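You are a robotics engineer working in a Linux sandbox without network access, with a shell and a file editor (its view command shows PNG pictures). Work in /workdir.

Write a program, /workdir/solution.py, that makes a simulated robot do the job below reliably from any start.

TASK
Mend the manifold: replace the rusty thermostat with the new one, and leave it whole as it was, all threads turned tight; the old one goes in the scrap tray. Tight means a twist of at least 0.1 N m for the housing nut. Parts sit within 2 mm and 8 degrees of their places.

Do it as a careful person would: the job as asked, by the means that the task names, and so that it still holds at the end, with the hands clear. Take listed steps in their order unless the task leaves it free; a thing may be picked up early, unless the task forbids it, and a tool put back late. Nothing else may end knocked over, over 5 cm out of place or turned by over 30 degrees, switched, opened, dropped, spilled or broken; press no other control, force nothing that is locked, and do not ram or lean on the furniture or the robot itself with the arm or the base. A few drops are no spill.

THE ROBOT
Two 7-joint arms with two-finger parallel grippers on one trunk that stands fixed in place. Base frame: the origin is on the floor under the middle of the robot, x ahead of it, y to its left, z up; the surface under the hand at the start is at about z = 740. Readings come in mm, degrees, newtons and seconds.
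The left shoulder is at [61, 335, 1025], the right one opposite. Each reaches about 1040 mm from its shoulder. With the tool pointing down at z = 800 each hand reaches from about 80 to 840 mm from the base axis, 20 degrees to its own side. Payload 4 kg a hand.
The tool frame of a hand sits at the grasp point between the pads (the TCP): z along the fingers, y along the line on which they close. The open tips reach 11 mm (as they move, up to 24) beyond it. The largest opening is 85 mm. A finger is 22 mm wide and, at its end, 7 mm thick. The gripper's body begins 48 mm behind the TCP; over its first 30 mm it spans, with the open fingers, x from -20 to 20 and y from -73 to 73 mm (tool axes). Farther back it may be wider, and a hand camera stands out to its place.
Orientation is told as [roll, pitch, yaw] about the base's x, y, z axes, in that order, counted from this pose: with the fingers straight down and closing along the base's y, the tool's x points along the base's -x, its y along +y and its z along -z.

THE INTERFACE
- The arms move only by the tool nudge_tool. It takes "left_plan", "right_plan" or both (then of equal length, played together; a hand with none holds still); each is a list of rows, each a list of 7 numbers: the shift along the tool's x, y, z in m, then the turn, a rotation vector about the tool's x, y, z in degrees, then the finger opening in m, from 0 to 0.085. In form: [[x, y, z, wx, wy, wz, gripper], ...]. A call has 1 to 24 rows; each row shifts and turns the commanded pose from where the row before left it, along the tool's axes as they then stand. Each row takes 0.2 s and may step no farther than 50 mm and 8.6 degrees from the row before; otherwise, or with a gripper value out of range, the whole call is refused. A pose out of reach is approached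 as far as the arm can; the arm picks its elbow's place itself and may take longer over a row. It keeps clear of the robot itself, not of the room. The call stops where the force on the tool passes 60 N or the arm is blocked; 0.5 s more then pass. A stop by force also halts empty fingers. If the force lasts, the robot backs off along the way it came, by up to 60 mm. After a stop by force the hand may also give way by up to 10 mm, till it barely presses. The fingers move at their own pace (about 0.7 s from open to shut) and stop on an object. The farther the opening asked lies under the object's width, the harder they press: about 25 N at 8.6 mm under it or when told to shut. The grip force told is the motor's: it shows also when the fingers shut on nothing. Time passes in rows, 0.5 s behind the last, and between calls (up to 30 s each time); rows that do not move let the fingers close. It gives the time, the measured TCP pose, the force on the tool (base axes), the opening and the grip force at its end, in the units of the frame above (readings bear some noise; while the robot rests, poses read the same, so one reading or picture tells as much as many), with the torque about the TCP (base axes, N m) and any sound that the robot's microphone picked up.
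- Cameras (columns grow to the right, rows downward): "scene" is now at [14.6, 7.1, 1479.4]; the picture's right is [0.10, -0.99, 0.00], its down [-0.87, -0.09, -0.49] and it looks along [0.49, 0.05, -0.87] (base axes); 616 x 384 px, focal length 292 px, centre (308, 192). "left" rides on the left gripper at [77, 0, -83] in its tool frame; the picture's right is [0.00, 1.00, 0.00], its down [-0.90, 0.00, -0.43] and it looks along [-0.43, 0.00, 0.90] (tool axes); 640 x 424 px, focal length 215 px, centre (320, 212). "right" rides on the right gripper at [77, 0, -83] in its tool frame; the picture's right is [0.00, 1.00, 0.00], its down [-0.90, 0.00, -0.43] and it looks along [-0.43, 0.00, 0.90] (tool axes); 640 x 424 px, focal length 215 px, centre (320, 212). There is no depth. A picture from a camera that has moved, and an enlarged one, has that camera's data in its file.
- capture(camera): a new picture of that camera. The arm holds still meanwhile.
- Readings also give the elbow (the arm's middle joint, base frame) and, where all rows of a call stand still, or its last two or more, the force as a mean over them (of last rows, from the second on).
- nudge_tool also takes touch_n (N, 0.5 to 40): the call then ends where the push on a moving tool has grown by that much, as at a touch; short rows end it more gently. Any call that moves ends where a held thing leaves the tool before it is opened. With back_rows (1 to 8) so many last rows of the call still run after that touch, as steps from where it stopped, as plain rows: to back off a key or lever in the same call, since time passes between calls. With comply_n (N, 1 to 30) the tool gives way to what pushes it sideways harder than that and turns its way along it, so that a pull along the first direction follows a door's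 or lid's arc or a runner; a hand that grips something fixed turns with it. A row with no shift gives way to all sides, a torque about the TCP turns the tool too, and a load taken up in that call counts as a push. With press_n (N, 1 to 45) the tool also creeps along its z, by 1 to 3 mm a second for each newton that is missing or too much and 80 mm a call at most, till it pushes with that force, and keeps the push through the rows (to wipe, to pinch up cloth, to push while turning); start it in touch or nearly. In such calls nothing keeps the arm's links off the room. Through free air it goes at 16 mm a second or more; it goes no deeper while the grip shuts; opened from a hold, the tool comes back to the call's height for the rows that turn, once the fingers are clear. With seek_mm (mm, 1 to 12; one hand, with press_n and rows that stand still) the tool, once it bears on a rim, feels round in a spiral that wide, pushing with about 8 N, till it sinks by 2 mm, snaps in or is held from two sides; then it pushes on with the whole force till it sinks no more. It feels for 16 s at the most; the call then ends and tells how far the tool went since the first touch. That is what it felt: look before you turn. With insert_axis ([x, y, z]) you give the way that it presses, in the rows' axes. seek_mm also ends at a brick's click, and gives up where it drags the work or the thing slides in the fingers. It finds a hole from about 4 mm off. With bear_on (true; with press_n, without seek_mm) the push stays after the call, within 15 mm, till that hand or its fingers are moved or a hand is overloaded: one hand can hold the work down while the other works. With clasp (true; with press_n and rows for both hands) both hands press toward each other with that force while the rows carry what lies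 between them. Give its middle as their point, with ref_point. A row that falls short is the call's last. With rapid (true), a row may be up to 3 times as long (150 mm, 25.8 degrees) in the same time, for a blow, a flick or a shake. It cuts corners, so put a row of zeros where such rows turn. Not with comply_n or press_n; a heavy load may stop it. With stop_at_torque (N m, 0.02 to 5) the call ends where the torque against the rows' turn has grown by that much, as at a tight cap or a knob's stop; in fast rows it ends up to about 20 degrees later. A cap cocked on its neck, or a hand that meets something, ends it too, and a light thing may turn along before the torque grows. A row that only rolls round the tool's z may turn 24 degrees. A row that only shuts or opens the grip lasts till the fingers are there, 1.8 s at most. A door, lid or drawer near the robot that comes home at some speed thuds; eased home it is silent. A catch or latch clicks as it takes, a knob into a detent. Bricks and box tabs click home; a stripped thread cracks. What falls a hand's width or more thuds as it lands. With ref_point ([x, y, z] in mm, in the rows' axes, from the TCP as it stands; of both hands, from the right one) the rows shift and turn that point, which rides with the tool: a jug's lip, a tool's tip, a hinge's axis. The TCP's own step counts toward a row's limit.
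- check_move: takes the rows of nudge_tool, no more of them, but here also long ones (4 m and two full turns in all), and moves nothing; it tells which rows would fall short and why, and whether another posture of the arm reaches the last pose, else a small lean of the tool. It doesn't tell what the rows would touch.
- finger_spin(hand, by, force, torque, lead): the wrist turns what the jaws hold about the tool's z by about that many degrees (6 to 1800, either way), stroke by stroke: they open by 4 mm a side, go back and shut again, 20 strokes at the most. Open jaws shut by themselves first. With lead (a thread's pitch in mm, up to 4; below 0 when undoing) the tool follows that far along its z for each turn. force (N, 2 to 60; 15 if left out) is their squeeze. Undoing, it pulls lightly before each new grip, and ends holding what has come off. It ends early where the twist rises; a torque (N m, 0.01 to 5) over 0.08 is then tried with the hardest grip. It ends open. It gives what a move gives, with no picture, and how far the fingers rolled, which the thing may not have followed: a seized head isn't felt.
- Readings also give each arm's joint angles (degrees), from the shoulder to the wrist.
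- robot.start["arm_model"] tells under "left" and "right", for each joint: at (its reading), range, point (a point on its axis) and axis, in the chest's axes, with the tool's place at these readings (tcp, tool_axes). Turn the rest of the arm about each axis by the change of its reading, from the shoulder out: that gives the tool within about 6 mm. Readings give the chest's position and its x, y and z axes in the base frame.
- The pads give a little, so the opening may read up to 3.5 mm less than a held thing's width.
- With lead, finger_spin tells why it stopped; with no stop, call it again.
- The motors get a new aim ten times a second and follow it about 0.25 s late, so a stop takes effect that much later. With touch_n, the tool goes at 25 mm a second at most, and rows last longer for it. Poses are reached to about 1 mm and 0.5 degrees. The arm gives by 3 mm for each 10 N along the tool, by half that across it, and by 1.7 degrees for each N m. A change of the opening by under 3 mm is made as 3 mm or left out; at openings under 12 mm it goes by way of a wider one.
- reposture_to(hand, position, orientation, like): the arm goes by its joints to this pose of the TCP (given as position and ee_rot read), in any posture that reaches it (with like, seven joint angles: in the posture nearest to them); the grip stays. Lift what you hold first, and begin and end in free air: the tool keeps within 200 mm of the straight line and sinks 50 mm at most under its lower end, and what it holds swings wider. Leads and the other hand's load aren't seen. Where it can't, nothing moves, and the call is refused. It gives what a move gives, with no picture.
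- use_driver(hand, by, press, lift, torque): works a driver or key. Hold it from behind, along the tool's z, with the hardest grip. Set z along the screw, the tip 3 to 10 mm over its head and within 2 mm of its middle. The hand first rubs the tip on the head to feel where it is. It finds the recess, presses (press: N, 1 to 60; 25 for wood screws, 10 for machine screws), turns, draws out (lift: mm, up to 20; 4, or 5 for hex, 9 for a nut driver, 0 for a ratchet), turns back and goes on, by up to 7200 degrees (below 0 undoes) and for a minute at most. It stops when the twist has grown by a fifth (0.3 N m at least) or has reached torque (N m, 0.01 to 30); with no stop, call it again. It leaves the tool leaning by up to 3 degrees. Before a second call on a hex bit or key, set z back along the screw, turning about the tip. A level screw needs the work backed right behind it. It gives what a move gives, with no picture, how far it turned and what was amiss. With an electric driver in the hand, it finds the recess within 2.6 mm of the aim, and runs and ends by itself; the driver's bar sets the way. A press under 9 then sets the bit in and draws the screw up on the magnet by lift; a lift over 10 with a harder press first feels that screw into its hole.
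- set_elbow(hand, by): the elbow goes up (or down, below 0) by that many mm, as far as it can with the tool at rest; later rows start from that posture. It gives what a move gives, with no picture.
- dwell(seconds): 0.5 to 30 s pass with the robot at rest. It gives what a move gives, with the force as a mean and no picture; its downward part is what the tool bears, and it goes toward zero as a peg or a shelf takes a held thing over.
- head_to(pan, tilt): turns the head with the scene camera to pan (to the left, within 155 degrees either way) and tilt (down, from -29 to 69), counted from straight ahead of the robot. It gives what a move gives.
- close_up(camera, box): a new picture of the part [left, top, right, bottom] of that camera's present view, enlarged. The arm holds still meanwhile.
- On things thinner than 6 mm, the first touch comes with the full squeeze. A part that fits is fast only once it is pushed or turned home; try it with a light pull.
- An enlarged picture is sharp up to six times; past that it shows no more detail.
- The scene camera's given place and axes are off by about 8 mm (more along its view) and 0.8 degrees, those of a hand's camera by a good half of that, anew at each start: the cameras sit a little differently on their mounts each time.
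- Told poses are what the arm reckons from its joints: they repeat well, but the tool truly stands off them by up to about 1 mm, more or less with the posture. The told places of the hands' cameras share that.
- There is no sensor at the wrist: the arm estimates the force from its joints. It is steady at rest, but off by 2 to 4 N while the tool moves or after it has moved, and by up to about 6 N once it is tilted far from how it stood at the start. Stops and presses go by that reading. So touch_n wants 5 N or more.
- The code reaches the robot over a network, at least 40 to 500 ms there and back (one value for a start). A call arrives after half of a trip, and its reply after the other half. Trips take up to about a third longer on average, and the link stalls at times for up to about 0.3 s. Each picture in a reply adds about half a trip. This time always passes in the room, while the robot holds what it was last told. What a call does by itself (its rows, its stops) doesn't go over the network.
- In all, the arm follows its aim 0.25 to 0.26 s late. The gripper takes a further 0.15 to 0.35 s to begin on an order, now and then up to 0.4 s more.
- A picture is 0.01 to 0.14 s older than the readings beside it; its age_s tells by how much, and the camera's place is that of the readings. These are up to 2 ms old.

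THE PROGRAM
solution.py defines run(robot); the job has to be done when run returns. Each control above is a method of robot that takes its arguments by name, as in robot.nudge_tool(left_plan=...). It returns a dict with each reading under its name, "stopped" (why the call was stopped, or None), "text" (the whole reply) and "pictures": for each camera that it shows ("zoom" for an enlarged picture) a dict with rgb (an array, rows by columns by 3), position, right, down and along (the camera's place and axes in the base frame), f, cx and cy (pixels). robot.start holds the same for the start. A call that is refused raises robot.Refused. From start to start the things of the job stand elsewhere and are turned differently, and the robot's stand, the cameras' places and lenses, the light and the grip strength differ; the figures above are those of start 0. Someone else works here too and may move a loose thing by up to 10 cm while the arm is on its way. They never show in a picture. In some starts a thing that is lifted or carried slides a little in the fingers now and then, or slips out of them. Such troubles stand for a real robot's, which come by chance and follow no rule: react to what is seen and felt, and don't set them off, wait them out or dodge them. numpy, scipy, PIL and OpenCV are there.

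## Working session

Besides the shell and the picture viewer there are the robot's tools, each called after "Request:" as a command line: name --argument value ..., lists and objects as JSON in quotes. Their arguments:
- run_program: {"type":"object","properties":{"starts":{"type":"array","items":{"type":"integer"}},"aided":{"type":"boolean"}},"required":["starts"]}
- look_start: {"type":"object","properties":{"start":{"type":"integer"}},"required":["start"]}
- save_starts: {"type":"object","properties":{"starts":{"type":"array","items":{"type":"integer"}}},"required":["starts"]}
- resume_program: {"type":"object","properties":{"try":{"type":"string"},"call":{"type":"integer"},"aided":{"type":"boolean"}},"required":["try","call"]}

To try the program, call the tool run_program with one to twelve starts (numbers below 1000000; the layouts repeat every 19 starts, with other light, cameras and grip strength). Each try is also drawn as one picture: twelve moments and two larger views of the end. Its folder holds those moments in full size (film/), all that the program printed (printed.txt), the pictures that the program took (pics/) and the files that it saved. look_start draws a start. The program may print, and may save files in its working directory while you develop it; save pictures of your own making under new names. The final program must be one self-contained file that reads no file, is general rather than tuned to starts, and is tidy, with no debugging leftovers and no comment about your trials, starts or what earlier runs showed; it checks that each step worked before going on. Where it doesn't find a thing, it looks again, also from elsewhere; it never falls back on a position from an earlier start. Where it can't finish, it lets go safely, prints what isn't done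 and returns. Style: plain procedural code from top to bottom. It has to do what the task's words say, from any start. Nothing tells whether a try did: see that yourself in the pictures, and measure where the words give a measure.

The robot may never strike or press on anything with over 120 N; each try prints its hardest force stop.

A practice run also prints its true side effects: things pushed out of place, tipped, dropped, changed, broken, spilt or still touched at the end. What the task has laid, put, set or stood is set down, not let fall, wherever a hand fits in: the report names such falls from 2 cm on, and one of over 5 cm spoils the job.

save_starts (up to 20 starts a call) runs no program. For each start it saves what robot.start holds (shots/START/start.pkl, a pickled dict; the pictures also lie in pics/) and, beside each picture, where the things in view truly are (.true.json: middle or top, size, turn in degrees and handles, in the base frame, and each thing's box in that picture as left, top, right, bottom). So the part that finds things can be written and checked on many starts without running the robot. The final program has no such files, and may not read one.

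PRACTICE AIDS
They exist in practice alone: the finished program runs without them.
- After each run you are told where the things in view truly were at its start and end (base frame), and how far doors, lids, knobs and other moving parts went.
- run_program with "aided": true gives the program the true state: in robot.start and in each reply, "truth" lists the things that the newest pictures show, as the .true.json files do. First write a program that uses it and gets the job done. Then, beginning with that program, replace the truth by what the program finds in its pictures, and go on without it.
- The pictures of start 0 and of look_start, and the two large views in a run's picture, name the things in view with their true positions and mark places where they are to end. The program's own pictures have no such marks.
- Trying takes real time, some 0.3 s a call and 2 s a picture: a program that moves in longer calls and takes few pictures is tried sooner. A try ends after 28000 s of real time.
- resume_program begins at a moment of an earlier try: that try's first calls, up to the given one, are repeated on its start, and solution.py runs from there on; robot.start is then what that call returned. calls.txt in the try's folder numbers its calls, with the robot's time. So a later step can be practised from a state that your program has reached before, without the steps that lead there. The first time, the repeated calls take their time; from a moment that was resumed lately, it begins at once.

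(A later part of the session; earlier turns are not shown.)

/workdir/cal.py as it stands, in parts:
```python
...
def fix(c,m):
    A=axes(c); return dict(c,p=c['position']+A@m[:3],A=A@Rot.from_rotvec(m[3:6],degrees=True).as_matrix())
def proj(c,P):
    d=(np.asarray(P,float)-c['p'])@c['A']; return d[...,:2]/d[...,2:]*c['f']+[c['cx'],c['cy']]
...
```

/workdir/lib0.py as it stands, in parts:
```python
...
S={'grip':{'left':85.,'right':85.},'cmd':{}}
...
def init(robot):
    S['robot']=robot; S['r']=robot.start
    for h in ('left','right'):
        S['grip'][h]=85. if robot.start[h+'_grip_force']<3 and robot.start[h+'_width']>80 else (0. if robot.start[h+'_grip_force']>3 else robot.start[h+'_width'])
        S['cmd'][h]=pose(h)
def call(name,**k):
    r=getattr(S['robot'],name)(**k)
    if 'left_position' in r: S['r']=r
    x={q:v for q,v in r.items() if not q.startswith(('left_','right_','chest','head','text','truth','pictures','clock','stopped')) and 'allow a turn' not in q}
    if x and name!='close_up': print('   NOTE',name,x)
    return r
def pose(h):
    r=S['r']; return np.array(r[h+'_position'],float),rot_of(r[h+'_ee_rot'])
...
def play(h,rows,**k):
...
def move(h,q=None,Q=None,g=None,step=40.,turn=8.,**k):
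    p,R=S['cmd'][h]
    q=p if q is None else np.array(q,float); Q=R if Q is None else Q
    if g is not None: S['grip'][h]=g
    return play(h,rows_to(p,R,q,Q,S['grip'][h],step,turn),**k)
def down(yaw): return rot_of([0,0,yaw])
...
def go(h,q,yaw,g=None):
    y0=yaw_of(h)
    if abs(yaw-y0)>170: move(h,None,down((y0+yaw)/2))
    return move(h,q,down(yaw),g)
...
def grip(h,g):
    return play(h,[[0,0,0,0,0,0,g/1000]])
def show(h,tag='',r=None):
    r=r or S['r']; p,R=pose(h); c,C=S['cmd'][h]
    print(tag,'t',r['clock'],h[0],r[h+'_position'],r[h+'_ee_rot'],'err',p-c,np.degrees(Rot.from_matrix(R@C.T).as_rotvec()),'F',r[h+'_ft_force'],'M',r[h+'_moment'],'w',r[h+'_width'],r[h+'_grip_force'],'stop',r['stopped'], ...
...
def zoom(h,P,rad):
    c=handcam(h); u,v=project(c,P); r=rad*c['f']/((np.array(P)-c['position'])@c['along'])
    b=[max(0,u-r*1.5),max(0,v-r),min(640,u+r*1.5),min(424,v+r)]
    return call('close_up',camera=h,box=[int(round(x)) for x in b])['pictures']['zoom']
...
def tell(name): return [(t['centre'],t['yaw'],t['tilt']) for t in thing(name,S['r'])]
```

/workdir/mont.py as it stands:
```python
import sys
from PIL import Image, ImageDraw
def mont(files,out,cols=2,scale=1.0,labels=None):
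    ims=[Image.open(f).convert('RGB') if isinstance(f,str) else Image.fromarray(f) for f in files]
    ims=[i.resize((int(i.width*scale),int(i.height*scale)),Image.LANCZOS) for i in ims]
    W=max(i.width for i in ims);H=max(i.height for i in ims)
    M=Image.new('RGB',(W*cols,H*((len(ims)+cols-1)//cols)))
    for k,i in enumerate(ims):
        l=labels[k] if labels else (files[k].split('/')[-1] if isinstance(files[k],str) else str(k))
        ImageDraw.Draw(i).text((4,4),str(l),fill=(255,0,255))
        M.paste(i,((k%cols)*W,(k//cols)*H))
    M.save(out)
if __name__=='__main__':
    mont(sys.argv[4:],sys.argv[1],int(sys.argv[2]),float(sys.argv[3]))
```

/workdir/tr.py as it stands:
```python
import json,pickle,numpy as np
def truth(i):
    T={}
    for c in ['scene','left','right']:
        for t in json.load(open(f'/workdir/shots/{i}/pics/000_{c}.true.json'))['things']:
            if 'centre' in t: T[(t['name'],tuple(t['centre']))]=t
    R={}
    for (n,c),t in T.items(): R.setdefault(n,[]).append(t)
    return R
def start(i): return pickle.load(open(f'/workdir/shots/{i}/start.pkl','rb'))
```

```bash
cd /workdir && cp exp.py exp_dis.py && cat > exp.py <<'EOF'
def truthz(h,name='housing nut'):
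    zoom(h,pose(h)[0]-[0,0,22],22); return tell(name)
def run(robot):
    init(robot); h='right'
    S['cmd'][h]=(S['cmd'][h][0],down(-30))
    H=np.array([442,-90.]); yaw=-57
    go(h,[520.9,20.2,930],-147,g=55); move(h,[520.9,20.2,830]); move(h,[520.9,20.2,800],step=10); grip(h,0); show(h,'housing')
    move(h,[520.9,20.2,930]); move(h,[*H,930]); move(h,[*H,898]); zoom(h,[*H,830],60)
    move(h,[*H,865],step=2,touch_n=6); show(h,'touch'); zoom(h,[*H,830],60); print(tell('thermostat housing'))
    grip(h,55); move(h,[*H,930]); zoom(h,[*H,830],60); print(tell('thermostat housing'))
    n=np.array([550.3,-80.4]); s=np.array([416.0,-50.8])
    go(h,[*n,930],-30,g=22); move(h,[*n,790]); move(h,[*n,767.5],step=6); grip(h,0); show(h,'nut')
    move(h,[*n,920]); go(h,[*s,920],yaw-30); move(h,[*s,868]); print(truthz(h))
    move(h,[*s,850],step=1,touch_n=5); show(h,'touch'); print(truthz(h))
    z0=S['cmd'][h][0][2]
    move(h,None,down(yaw+30)); show(h,'back'); print(truthz(h))
    for k in range(6):
        play(h,[[0,0,0,0,0,20,0]]*3); show(h,'k%d'%k); print(truthz(h))
        play(h,[[0,0,0,0,0,0,.021]]+[[0,0,0.0001,0,0,-20,.021]]*3+[[0,0,0,0,0,0,0]]); show(h,' re')
    print(truthz(h))
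    play(h,[[0,0,-0.001,0,0,0,0]]*3); show(h,'pull'); print(truthz(h))
EOF
cat lib0.py exp.py > solution.py
```

```text
(no output)
```

Request:
resume_program --try "runs/011_start0" --call 189 --aided true

```text
start 0: the program ran to its end; ended at 494 s after 46 calls; force stops 0; side effects: outlet nut is still touched; picture: runs/012_start0/film.png
truly, at the start (base frame, mm): water manifold middle [436.0, -94.0, 785.0], turned -57.0 degrees; thermostat middle [384.0, 294.0, 762.0], turned -149.0 degrees; thermostat housing middle [442.0, -90.0, 845.0], turned -57.0 degrees; housing nut middle [416.0, -51.0, 827.0], turned -57.0 degrees; housing nut middle [468.0, -129.0, 827.0], turned -57.0 degrees; scrap tray top [461.0, -308.0, 744.0], turned -92.0 degrees; spare part board middle [462.0, 241.0, 760.0], turned -56.0 degrees; thermostat leaflet middle [699.0, -4.0, 873.0], turned -80.0 degrees; scrap tray middle [461.0, -308.0, 754.0], turned -92.0 degrees
truly, at the end (base frame, mm): water manifold middle [436.0, -94.0, 785.0], turned -57.0 degrees; thermostat middle [384.0, 294.0, 762.0], turned -149.0 degrees; thermostat housing middle [442.0, -89.0, 845.0], turned -57.0 degrees; housing nut middle [416.0, -51.0, 834.0], turned -57.0 degrees; housing nut middle [350.0, -149.0, 745.0], turned 180.0 degrees; rusty thermostat middle [461.0, -308.0, 768.0], turned -57.0 degrees; scrap tray top [461.0, -308.0, 744.0], turned -92.0 degrees; thermostat leaflet middle [699.0, -4.0, 873.0], turned -80.0 degrees; scrap tray middle [461.0, -308.0, 754.0], turned -92.0 degrees; spare part board middle [462.0, 241.0, 760.0], turned -56.0 degrees; red plug middle [487.0, 567.0, 748.0], turned 0.0 degrees; red plug middle [557.0, 572.0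, 748.0], turned 0.0 degrees; red plug middle [522.0, 602.0, 748.0], turned 0.0 degrees; red plug middle [592.0, 607.0, 748.0], turned 0.0 degrees; black plug middle [627.0, 617.0, 748.0], turned 0.0 degrees
, 745.0], 180.0, 0)]
 re t 466.6 r [416.2, -50.8, 857.3] [0.0, 0.2, -27.2] err [ 0.25 -0.    0.1 ] [ 0.09  0.18 -0.2 ] F [-0.9, -1.4, -1.3] M [-0.06, 0.17, -0.03] w 12.9 25.2 stop None []
k1 t 468.0 r [416.4, -50.4, 857.0] [0.0, 0.0, -87.3] err [ 0.45  0.4  -0.2 ] [ 0.   0.  -0.3] F [-0.5, -2.4, -1.0] M [-0.12, 0.29, -0.05] w 12.9 24.5 stop None []
[([416.0, -51.0, 835.0], -177.0, 0), ([350.0, -149.0, 745.0], 180.0, 0)]
 re t 471.8 r [416.8, -50.7, 857.0] [-0.1, 0.1, -27.1] err [0.85 0.1  0.1 ] [-0.04  0.13 -0.1 ] F [-3.0, -2.6, 0.4] M [-0.05, -0.08, -0.07] w 12.9 24.7 stop None []
k2 t 473.3 r [416.5, -50.9, 856.6] [-0.1, 0.0, -87.3] err [ 0.55 -0.1  -0.3 ] [-0.   0.1 -0.3] F [-0.8, -4.7, 0.4] M [0.02, 0.34, -0.05] w 12.9 24.6 stop None []
[([416.0, -51.0, 834.0], 123.0, 0), ([350.0, -149.0, 745.0], 180.0, 0)]
 re t 477.1 r [416.1, -50.6, 856.2] [0.1, 0.0, -27.1] err [ 0.15  0.2  -0.4 ] [ 0.09 -0.05 -0.1 ] F [-1.3, -1.8, -0.3] M [-0.03, 0.11, -0.05] w 12.9 25.2 stop None []
k3 t 479.2 r [416.4, -50.4, 855.9] [0.0, 0.0, -87.1] err [ 0.45  0.4  -0.7 ] [ 0.   0.  -0.1] F [0.4, -0.9, -0.5] M [0.09, 0.04, -0.03] w 12.9 24.9 stop None []
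[([416.0, -51.0, 834.0], 63.0, 0), ([350.0, -149.0, 745.0], 180.0, 0)]
 re t 482.6 r [416.6, -50.9, 857.0] [0.0, 0.1, -27.3] err [ 0.65 -0.1   0.7 ] [ 0.05  0.09 -0.3 ] F [-0.4, -2.3, -1.1] M [-0.25, 0.19, 0.01] w 12.9 24.9 stop None []
k4 t 484.1 r [416.2, -51.1, 856.6] [-0.1, 0.1, -87.4] err [ 0.25 -0.3   0.3 ] [ 0.09  0.1  -0.4 ] F [0.0, -4.1, -1.0] M [0.03, 0.16, -0.02] w 12.9 24.8 stop None []
[([416.0, -51.0, 834.0], 3.0, 0), ([350.0, -149.0, 745.0], 180.0, 0)]
 re t 487.4 r [416.4, -50.8, 856.5] [0.0, 0.1, -27.1] err [ 0.45 -0.    0.5 ] [ 0.05  0.09 -0.1 ] F [0.6, -2.1, -0.6] M [0.16, 0.33, 0.05] w 12.9 24.9 stop None []
k5 t 488.8 r [416.2, -50.8, 856.1] [-0.1, 0.2, -87.4] err [ 0.25 -0.    0.1 ] [ 0.19  0.11 -0.4 ] F [1.0, -3.1, -1.2] M [-0.1, 0.38, -0.07] w 12.9 25.0 stop None []
[([416.0, -51.0, 834.0], -57.0, 0), ([350.0, -149.0, 745.0], 180.0, 0)]
 re t 492.2 r [416.4, -50.8, 857.0] [0.0, 0.1, -26.9] err [ 0.45 -0.    1.3 ] [0.05 0.09 0.1 ] F [-0.9, -1.8, -0.4] M [-0.17, 0.05, -0.12] w 12.9 24.9 stop None []
[([416.0, -51.0, 834.0], -57.0, 0), ([350.0, -149.0, 745.0], 180.0, 0)]
pull t 493.8 r [416.4, -50.8, 857.0] [-0.1, 0.1, -27.0] err [ 0.45 -0.   -1.7 ] [-0.04  0.13  0.  ] F [0.0, -2.9, -4.9] M [-0.17, 0.01, -0.12] w 12.9 25.0 stop None []
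[([416.0, -51.0, 834.0], -57.0, 0), ([350.0, -149.0, 745.0], 180.0, 0)]
```

```bash
cd /workdir && cut -c1-250 runs/012_start0/printed.txt | head -24; ls runs/012_start0/pics | grep png; python3 mont.py tmp/a.png 3 0.8 $(ls runs/012_start0/pics/*zoom.png | tail -14 | head -9)
```

```text
housing t 430.9 r [521.9, 20.9, 800.4] [-0.2, 0.1, -146.9] err [1.04 0.67 0.4 ] [0.22 0.03 0.1 ] F [0.3, -0.8, 0.0] M [0.03, 0.03, 0.15] w 32.9 24.9 stop None []
touch t 439.1 r [442.9, -89.0, 872.3] [-0.2, 0.1, -146.9] err [0.92 1.02 0.  ] [0.22 0.03 0.1 ] F [-0.9, -0.6, 0.3] M [0.06, -0.13, 0.03] w 32.9 24.5 stop stopped in row 16 (right hand): the force on the tool changed by as much as was asked; the comm
[([442.0, -89.0, 845.0], -56.0, 0)]
[([442.0, -89.0, 845.0], -56.0, 0)]
nut t 450.4 r [550.5, -79.8, 767.7] [0.2, -0.1, -29.8] err [0.2  0.66 0.2 ] [ 0.12 -0.19  0.2 ] F [-0.7, -0.1, 2.6] M [-0.01, -0.03, 0.0] w 12.9 25.0 stop None []
[([416.0, -50.0, 846.0], -57.0, 0), ([350.0, -149.0, 745.0], 180.0, 0)]
touch t 459.4 r [416.2, -50.3, 857.5] [0.1, -0.1, -87.2] err [0.25 0.5  0.  ] [-0.09 -0.1  -0.2 ] F [0.1, 1.4, 0.5] M [-0.12, 0.15, 0.03] w 12.9 24.7 stop stopped in row 15 (right hand): the force on the tool changed by as much as was asked; the comm
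[([416.0, -51.0, 835.0], -57.0, 0), ([350.0, -149.0, 745.0], 180.0, 0)]
back t 461.4 r [416.4, -50.8, 857.8] [-0.1, 0.1, -26.7] err [ 0.45 -0.    0.3 ] [-0.04  0.13  0.3 ] F [0.4, -3.2, -1.7] M [0.04, 0.35, -0.03] w 12.9 25.4 stop None []
[([416.0, -51.0, 835.0], -57.0, 0), ([350.0, -149.0, 745.0], 180.0, 0)]
k0 t 463.2 r [416.3, -50.8, 857.3] [-0.1, 0.1, -86.9] err [ 0.35 -0.   -0.2 ] [0.09 0.11 0.1 ] F [-0.1, -3.1, 1.7] M [-0.19, 0.43, -0.04] w 12.9 24.9 stop None []
[([416.0, -51.0, 835.0], -117.0, 0), ([350.0, -149.0, 745.0], 180.0, 0)]
 re t 466.6 r [416.2, -50.8, 857.3] [0.0, 0.2, -27.2] err [ 0.25 -0.    0.1 ] [ 0.09  0.18 -0.2 ] F [-0.9, -1.4, -1.3] M [-0.06, 0.17, -0.03] w 12.9 25.2 stop None []
k1 t 468.0 r [416.4, -50.4, 857.0] [0.0, 0.0, -87.3] err [ 0.45  0.4  -0.2 ] [ 0.   0.  -0.3] F [-0.5, -2.4, -1.0] M [-0.12, 0.29, -0.05] w 12.9 24.5 stop None []
[([416.0, -51.0, 835.0], -177.0, 0), ([350.0, -149.0, 745.0], 180.0, 0)]
 re t 471.8 r [416.8, -50.7, 857.0] [-0.1, 0.1, -27.1] err [0.85 0.1  0.1 ] [-0.04  0.13 -0.1 ] F [-3.0, -2.6, 0.4] M [-0.05, -0.08, -0.07] w 12.9 24.7 stop None []
k2 t 473.3 r [416.5, -50.9, 856.6] [-0.1, 0.0, -87.3] err [ 0.55 -0.1  -0.3 ] [-0.   0.1 -0.3] F [-0.8, -4.7, 0.4] M [0.02, 0.34, -0.05] w 12.9 24.6 stop None []
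[([416.0, -51.0, 834.0], 123.0, 0), ([350.0, -149.0, 745.0], 180.0, 0)]
 re t 477.1 r [416.1, -50.6, 856.2] [0.1, 0.0, -27.1] err [ 0.15  0.2  -0.4 ] [ 0.09 -0.05 -0.1 ] F [-1.3, -1.8, -0.3] M [-0.03, 0.11, -0.05] w 12.9 25.2 stop None []
k3 t 479.2 r [416.4, -50.4, 855.9] [0.0, 0.0, -87.1] err [ 0.45  0.4  -0.7 ] [ 0.   0.  -0.1] F [0.4, -0.9, -0.5] M [0.09, 0.04, -0.03] w 12.9 24.9 stop None []
[([416.0, -51.0, 834.0], 63.0, 0), ([350.0, -149.0, 745.0], 180.0, 0)]
 re t 482.6 r [416.6, -50.9, 857.0] [0.0, 0.1, -27.3] err [ 0.65 -0.1   0.7 ] [ 0.05  0.09 -0.3 ] F [-0.4, -2.3, -1.1] M [-0.25, 0.19, 0.01] w 12.9 24.9 stop None []
k4 t 484.1 r [416.2, -51.1, 856.6] [-0.1, 0.1, -87.4] err [ 0.25 -0.3   0.3 ] [ 0.09  0.1  -0.4 ] F [0.0, -4.1, -1.0] M [0.03, 0.16, -0.02] w 12.9 24.8 stop None []
[([416.0, -51.0, 834.0], 3.0, 0), ([350.0, -149.0, 745.0], 180.0, 0)]
237_zoom.png
240_zoom.png
243_zoom.png
251_zoom.png
253_zoom.png
255_zoom.png
258_zoom.png
261_zoom.png
264_zoom.png
267_zoom.png
270_zoom.png
274_zoom.png
276_zoom.png
278_zoom.png
```

View /workdir/tmp/a.png

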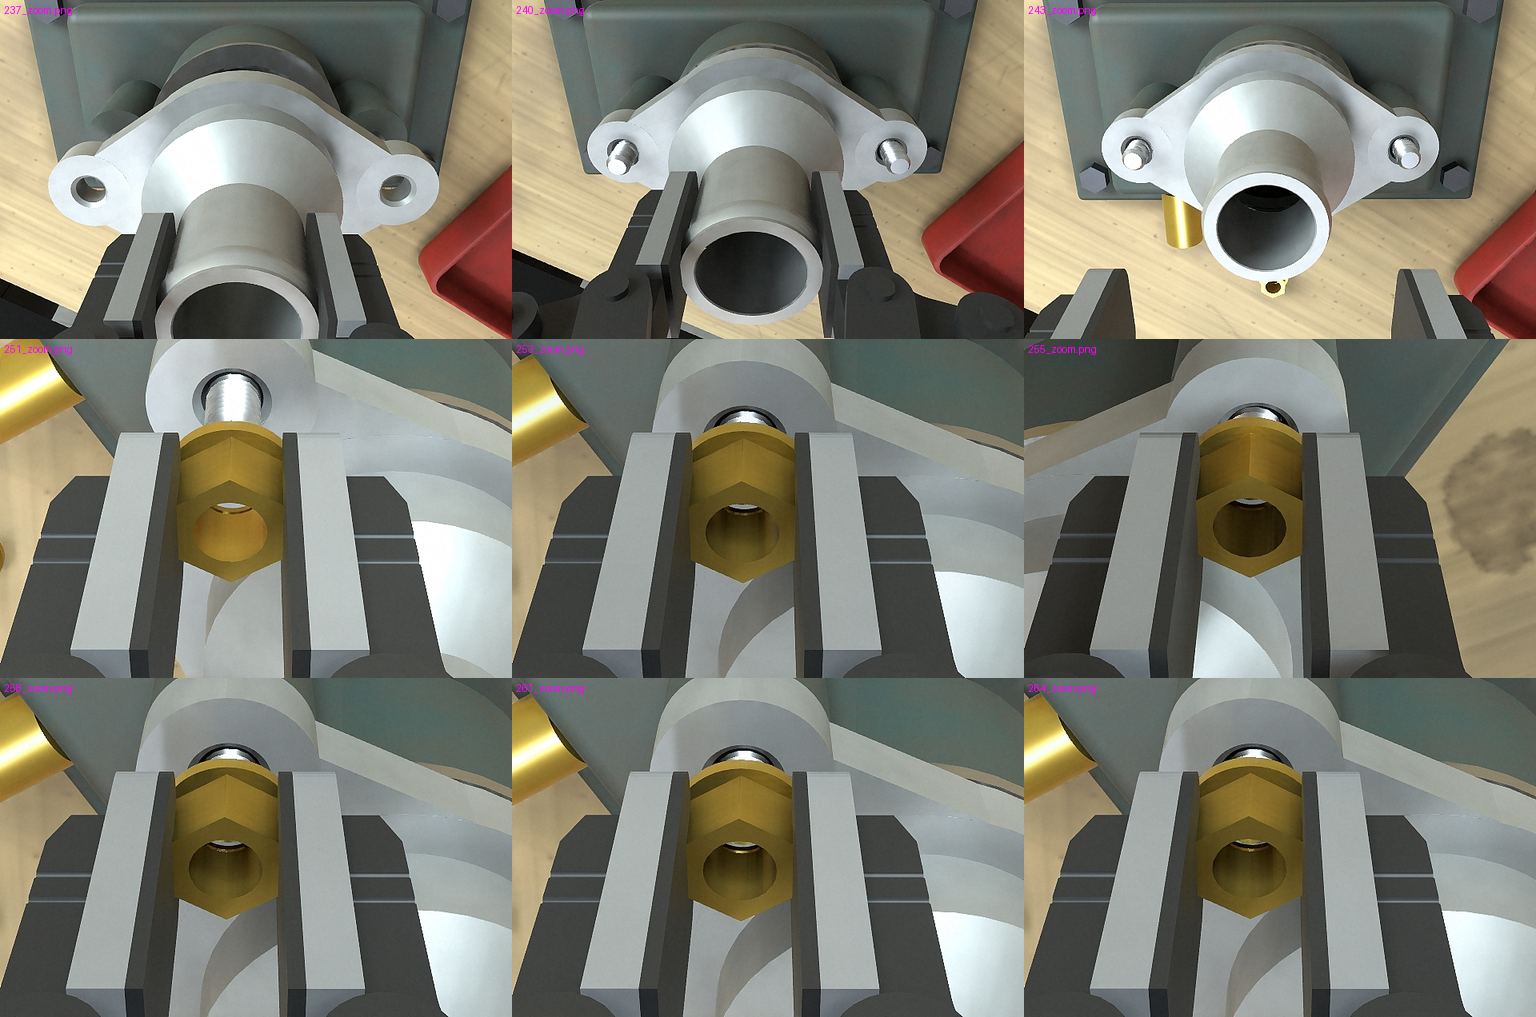

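```bash
cd /workdir && tail -5 runs/012_start0/calls.txt; cat > exp.py <<'EOF'
def truthz(h,name='housing nut'):
    zoom(h,pose(h)[0]-[0,0,22],22); return tell(name)[0]
def run(robot):
    init(robot); h='right'
    S['cmd'][h]=(np.array([415.95,-50.8,855.7]),down(-27))
    for k in range(6,42):
        r=play(h,[[0,0,0,0,0,20,0]]*3,stop_at_torque=0.3)
        show(h,'k%d'%k)
        if k>30 or r['stopped']: print(truthz(h),r['text'][-900:] if r['stopped'] else '')
        if r['stopped']: break
        dz=round((S['cmd'][h][0][2]-(857.2-(k+1)*1.25/6))/3,1)
        play(h,[[0,0,0,0,0,0,.021]]+[[0,0,dz/1000,0,0,-20,.021]]*3+[[0,0,0,0,0,0,0]])
    call('dwell',seconds=1); show(h,'dwell')
EOF
cat lib0.py exp.py > solution.py
```

```text
231 489.0 s close_up
232 492.2 s nudge_tool
233 492.4 s close_up
234 493.8 s nudge_tool
235 494.2 s close_up
```

Request:
resume_program --try "runs/012_start0" --call 233 --aided true

```text
start 0: the program ran to its end; ended at 637 s after 68 calls; force stops 0; side effects: outlet nut is still touched; picture: runs/013_start0/film.png
truly, at the start (base frame, mm): water manifold middle [436.0, -94.0, 785.0], turned -57.0 degrees; thermostat middle [384.0, 294.0, 762.0], turned -149.0 degrees; thermostat housing middle [442.0, -90.0, 845.0], turned -57.0 degrees; housing nut middle [416.0, -51.0, 827.0], turned -57.0 degrees; housing nut middle [468.0, -129.0, 827.0], turned -57.0 degrees; scrap tray top [461.0, -308.0, 744.0], turned -92.0 degrees; spare part board middle [462.0, 241.0, 760.0], turned -56.0 degrees; thermostat leaflet middle [699.0, -4.0, 873.0], turned -80.0 degrees; scrap tray middle [461.0, -308.0, 754.0], turned -92.0 degrees
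truly, at the end (base frame, mm): water manifold middle [436.0, -94.0, 785.0], turned -57.0 degrees; thermostat middle [384.0, 294.0, 762.0], turned -149.0 degrees; thermostat housing middle [442.0, -89.0, 845.0], turned -57.0 degrees; housing nut middle [416.0, -51.0, 827.0], turned -72.0 degrees; housing nut middle [350.0, -149.0, 745.0], turned 180.0 degrees; rusty thermostat middle [461.0, -308.0, 768.0], turned -57.0 degrees; scrap tray top [461.0, -308.0, 744.0], turned -92.0 degrees; thermostat leaflet middle [699.0, -4.0, 873.0], turned -80.0 degrees; scrap tray middle [461.0, -308.0, 754.0], turned -92.0 degrees; spare part board middle [462.0, 241.0, 760.0], turned -56.0 degrees; red plug middle [487.0, 567.0, 748.0], turned 0.0 degrees; red plug middle [557.0, 572.0, 748.0], turned 0.0 degrees; red plug middle [522.0, 602.0, 748.0], turned 0.0 degrees; red plug middle [592.0, 607.0, 748.0], turned 0.0 degrees; black plug middle [627.0, 617.0, 748.0], turned 0.0 degrees
 25.1 stop None []
k30 t 606.1 r [416.3, -50.7, 850.3] [-0.1, 0.2, -87.5] err [ 0.35  0.1  -0.6 ] [ 0.19  0.11 -0.5 ] F [0.3, -3.7, -1.1] M [0.04, 0.28, 0.01] w 12.9 24.7 stop None []
k31 t 610.8 r [416.4, -51.0, 849.9] [-0.2, 0.2, -87.5] err [ 0.45 -0.2  -0.7 ] [ 0.19  0.21 -0.5 ] F [0.0, -2.9, -1.0] M [-0.09, 0.15, -0.05] w 12.9 24.5 stop None []
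([416.0, -51.0, 828.0], -177.0, 0) 
k32 t 615.4 r [416.3, -50.5, 850.2] [-0.1, 0.2, -87.2] err [ 0.35  0.3  -0.4 ] [ 0.19  0.11 -0.2 ] F [-0.4, 0.0, 1.0] M [-0.17, 0.09, -0.07] w 12.9 25.1 stop None []
([416.0, -51.0, 828.0], 123.0, 0) 
k33 t 620.8 r [416.3, -50.6, 849.1] [0.1, -0.1, -87.0] err [ 0.35  0.2  -1.2 ] [-0.09 -0.11  0.  ] F [0.1, 0.1, -1.1] M [0.07, 0.01, 0.01] w 12.9 25.0 stop None []
([416.0, -51.0, 828.0], 63.0, 0) 
k34 t 625.6 r [416.4, -50.7, 850.5] [-0.2, 0.2, -87.2] err [0.45 0.1  0.5 ] [ 0.19  0.21 -0.2 ] F [-0.1, -3.4, 1.3] M [0.05, 0.22, -0.07] w 12.9 25.2 stop None []
([416.0, -51.0, 828.0], 3.0, 0) 
k35 t 630.1 r [416.3, -50.9, 850.3] [-0.1, 0.1, -87.4] err [ 0.35 -0.1   0.3 ] [ 0.09  0.1  -0.4 ] F [-0.1, -4.3, -1.9] M [0.15, 0.04, 0.1] w 12.9 24.5 stop None []
([416.0, -51.0, 827.0], -57.0, 0) 
k36 t 634.7 r [415.6, -49.6, 850.0] [-0.2, 0.1, -49.1] err [0. 0. 0.] [0. 0. 0.] F [-0.3, -2.2, 1.0] M [0.1, 0.22, 0.12] w 13.6 24.8 stop stopped in row 3 (right hand): the torque grew by the amount asked; the commanded pose is now the measured one []
([416.0, -51.0, 827.0], -72.0, 0) clock: 634.7
left_position: [399.9, 399.7, 1049.6]
left_ee_rot: [0.0, -0.1, 20.0]
left_ft_force: [0.0, -1.2, -1.1]
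left_moment: [0.13, -0.02, 0.05]
left_width: 85.0
left_grip_force: 0.1
left_joint angles: [-5.8, 5.8, 6.7, 99.8, -0.7, 74.4, 172.7]
left_elbow: [102.7, 340.0, 1443.2]
right_position: [415.6, -49.6, 850.0]
right_ee_rot: [-0.2, 0.1, -49.1]
right_ft_force: [-0.3, -2.2, 1.0]
right_moment: [0.1, 0.22, 0.12]
right_width: 13.6
right_grip_force: 24.8
right_joint angles: [0.0, 53.5, -68.0, 99.7, 54.1, 66.7, 46.2]
right_elbow: [394.9, -339.0, 1280.0]
right joints allow a turn about the tool's z of: [320.0, -140.0]
chest position: [-0.1, 0.1, 1024.8]
chest axes: [[1.0, 0.0, 0.0], [0.0, 1.0, 0.0001], [0.0, -0.0001, 1.0]]
head pan, tilt: [5.8, 60.7]
stopped in row 3 (right hand): the torque grew by the amount asked; the commanded pose is now the measured one
dwell t 636.8 r [415.7, -49.5, 850.0] [-0.5, 0.2, -48.9] err [0.1 0.1 0. ] [-0.12  0.29  0.2 ] F [-1.6, -0.4, 1.1] M [0.07, 0.36, 0.11] w 13.6 24.8 stop None []
```

```bash
cd /workdir; tail -5 runs/013_start0/calls.txt; cat > exp.py <<'EOF'
def truthz(h,name='housing nut'):
    zoom(h,pose(h)[0]-[0,0,22],22); return tell(name)[0]
def run(robot):
    init(robot); h='right'
    S['cmd'][h]=(np.array([415.95,-50.8,850.2]),down(-27))
    call('dwell',seconds=2); show(h,'zero')
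    for k in range(24):
        r=play(h,[[0,0,0,0,0,3,0]]+[[0,0,0,0,0,0,0]]*5)
        print(k,r['right_ee_rot'][2],r['right_moment'],r['right_width'],r['right_grip_force'],r.get('heard'),r['stopped'],truthz(h) if k%2 else '')
    grip(h,21); print(truthz(h))
EOF
cat lib0.py exp.py > solution.py
```

```text
297 630.3 s close_up
298 633.5 s nudge_tool
299 634.7 s nudge_tool
300 634.9 s close_up
301 636.8 s dwell
```

Request:
resume_program --try "runs/013_start0" --call 298 --aided true

```text
start 0: the program ran to its end; ended at 689 s after 39 calls; force stops 0; side effects: water outlet is still touched; picture: runs/014_start0/film.png
truly, at the start (base frame, mm): water manifold middle [436.0, -94.0, 785.0], turned -57.0 degrees; thermostat middle [384.0, 294.0, 762.0], turned -149.0 degrees; thermostat housing middle [442.0, -90.0, 845.0], turned -57.0 degrees; housing nut middle [416.0, -51.0, 827.0], turned -57.0 degrees; housing nut middle [468.0, -129.0, 827.0], turned -57.0 degrees; scrap tray top [461.0, -308.0, 744.0], turned -92.0 degrees; spare part board middle [462.0, 241.0, 760.0], turned -56.0 degrees; thermostat leaflet middle [699.0, -4.0, 873.0], turned -80.0 degrees; scrap tray middle [461.0, -308.0, 754.0], turned -92.0 degrees
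truly, at the end (base frame, mm): water manifold middle [436.0, -94.0, 785.0], turned -57.0 degrees; thermostat middle [384.0, 294.0, 762.0], turned -149.0 degrees; thermostat housing middle [442.0, -89.0, 845.0], turned -57.0 degrees; housing nut middle [416.0, -51.0, 827.0], turned -74.0 degrees; housing nut middle [350.0, -149.0, 745.0], turned 180.0 degrees; rusty thermostat middle [461.0, -308.0, 768.0], turned -57.0 degrees; scrap tray top [461.0, -308.0, 744.0], turned -92.0 degrees; thermostat leaflet middle [699.0, -4.0, 873.0], turned -80.0 degrees; scrap tray middle [461.0, -308.0, 754.0], turned -92.0 degrees; spare part board middle [462.0, 241.0, 760.0], turned -56.0 degrees; red plug middle [487.0, 567.0, 748.0], turned 0.0 degrees; red plug middle [557.0, 572.0, 748.0], turned 0.0 degrees; red plug middle [522.0, 602.0, 748.0], turned 0.0 degrees; red plug middle [592.0, 607.0, 748.0], turned 0.0 degrees; black plug middle [627.0, 617.0, 748.0], turned 0.0 degrees
zero t 636.1 r [416.4, -50.9, 850.5] [0.0, -0.1, -27.0] err [ 0.45 -0.1   0.3 ] [-0.05 -0.09  0.  ] F [-1.0, -1.0, -1.3] M [-0.2, 0.19, -0.08] w 12.9 24.7 stop None []
0 -30.1 [-0.05, 0.16, -0.04] 12.9 24.4 None None 
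1 -33.0 [-0.2, 0.15, -0.01] 12.9 25.4 None None ([416.0, -51.0, 827.0], -63.0, 0)
2 -35.9 [-0.07, 0.4, 0.04] 13.3 24.8 None None 
3 -38.7 [-0.29, 0.31, 0.07] 13.3 24.9 None None ([416.0, -51.0, 827.0], -67.0, 0)
4 -41.9 [-0.19, 0.22, 0.13] 13.3 24.9 None None 
5 -44.9 [-0.21, 0.18, 0.08] 13.3 24.9 None None ([416.0, -51.0, 827.0], -72.0, 0)
6 -47.6 [-0.28, 0.3, 0.15] 13.6 24.9 None None 
7 -50.9 [-0.19, -0.1, 0.11] 13.6 25.0 None None ([416.0, -51.0, 827.0], -74.0, 0)
8 -53.8 [-0.11, 0.24, 0.09] 14.0 24.5 None None 
9 -57.0 [-0.25, -0.01, 0.06] 14.3 25.0 None None ([416.0, -51.0, 827.0], -74.0, 0)
10 -59.8 [-0.09, 0.19, 0.1] 14.3 25.2 None None 
11 -62.9 [-0.26, -0.04, 0.06] 14.7 24.3 None None ([416.0, -51.0, 827.0], -75.0, 0)
12 -65.8 [0.15, -0.08, 0.01] 14.7 24.4 None None 
13 -68.9 [0.06, 0.18, 0.03] 14.7 24.7 None None ([416.0, -51.0, 827.0], -75.0, 0)
14 -71.8 [0.09, 0.39, 0.02] 14.7 24.6 None None 
15 -74.9 [0.32, 0.02, 0.03] 14.7 24.4 None None ([416.0, -51.0, 827.0], -75.0, 0)
16 -77.9 [-0.21, 0.12, -0.06] 14.7 25.3 None None 
17 -81.1 [0.07, 0.19, 0.03] 14.7 24.4 None None ([416.0, -51.0, 827.0], -75.0, 0)
18 -84.2 [0.05, 0.21, -0.01] 14.7 25.6 None None 
19 -87.2 [0.09, 0.04, -0.07] 14.7 24.9 None None ([416.0, -51.0, 827.0], -75.0, 0)
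20 -89.9 [-0.1, -0.02, -0.05] 14.3 24.9 None None 
21 -92.9 [-0.01, 0.0, -0.03] 14.0 25.3 None None ([416.0, -51.0, 827.0], -75.0, 0)
22 -96.3 [-0.04, 0.11, -0.09] 14.0 25.0 None None 
23 -99.1 [-0.02, 0.03, -0.03] 13.6 24.6 None None ([416.0, -51.0, 827.0], -74.0, 0)
([416.0, -51.0, 827.0], -74.0, 0)
```

```bash
cd /workdir && cat > lay.py <<'EOF'
from cal import *
from tr import *
from mont import mont
ims=[]
for s in range(19):
    st=start(s); T=truth(s)
    c=fix(st['pictures']['scene'],np.zeros(6))
    X,Y=np.meshgrid(np.arange(900,150,-3.),np.arange(750,-750,-3.),indexing='ij')
    uv=(proj(c,np.stack([X,Y,0*X+740],-1))-.5).astype('f4')
    im=cv2.remap(c['rgb'],uv[...,0],uv[...,1],cv2.INTER_CUBIC)
    for n,L in T.items():
        for t in L:
            if n in('water manifold','thermostat leaflet','scrap tray','spare part board','thermostat'):
                a=np.radians(t['yaw']); Rm=np.array([[np.cos(a),-np.sin(a)],[np.sin(a),np.cos(a)]])
                q=np.array([[1,1],[1,-1],[-1,-1],[-1,1]])*np.array(t['size'][:2])/2@Rm.T+t['centre'][:2]
                cv2.polylines(im,[np.c_[(750-q[:,1])/3,(900-q[:,0])/3].astype('i4')],True,(0,0,255))
    ims.append(im)
    H=np.array(T['thermostat housing'][0]['centre'][:2]); t=T['thermostat'][0]
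    print(s,H,T['thermostat housing'][0]['yaw'],'dL %.0f dR %.0f'%(np.linalg.norm(H-[61,335]),np.linalg.norm(H-[61,-335])),t['centre'],t['tilt'],'dL %.0f'%np.linalg.norm(np.array(t['centre'][:2])-[61,335]))
mont(ims,'tmp/a.png',4,1.0)
EOF
python3 lay.py
```

```text
0 [442. -90.] -57.0 dL 571 dR 453 [384.0, 294.0, 762.0] 140 dL 326
1 [605.  13.] -82.0 dL 632 dR 646 [575.0, 295.0, 773.0] 0 dL 516
2 [ 374. -124.] -121.0 dL 556 dR 377 [425.0, 252.0, 773.0] 0 dL 373
3 [375. -96.] -92.0 dL 533 dR 395 [391.0, 247.0, 774.0] 9 dL 342
4 [462.  66.] -51.0 dL 483 dR 567 [503.0, 351.0, 773.0] 0 dL 442
5 [385. -91.] -159.0 dL 535 dR 406 [415.0, 217.0, 773.0] 0 dL 373
6 [381. -16.] -72.0 dL 475 dR 452 [353.0, 287.0, 774.0] 8 dL 296
7 [498.  48.] -67.0 dL 523 dR 581 [513.0, 459.0, 777.0] 0 dL 469
8 [318. 107.] -83.0 dL 344 dR 511 [480.0, 344.0, 763.0] 136 dL 419
9 [482.  13.] -86.0 dL 530 dR 546 [491.0, 391.0, 765.0] 78 dL 434
10 [447. -19.] -27.0 dL 524 dR 499 [408.0, 225.0, 773.0] 0 dL 364
11 [433.  -9.] -37.0 dL 507 dR 495 [401.0, 359.0, 777.0] 0 dL 341
12 [417. -52.] -51.0 dL 526 dR 455 [399.0, 322.0, 774.0] 9 dL 338
13 [431. -49.] -105.0 dL 533 dR 468 [394.0, 280.0, 773.0] 0 dL 338
14 [477. -55.] -113.0 dL 570 dR 501 [415.0, 264.0, 773.0] 0 dL 361
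15 [467. -47.] -141.0 dL 557 dR 498 [482.0, 327.0, 765.0] 78 dL 421
16 [365. -56.] -46.0 dL 495 dR 413 [413.0, 297.0, 774.0] 8 dL 354
17 [356.  26.] -15.0 dL 427 dR 466 [415.0, 221.0, 774.0] 10 dL 372
18 [475. -23.] -86.0 dL 547 dR 518 [484.0, 414.0, 765.0] 78 dL 430
```

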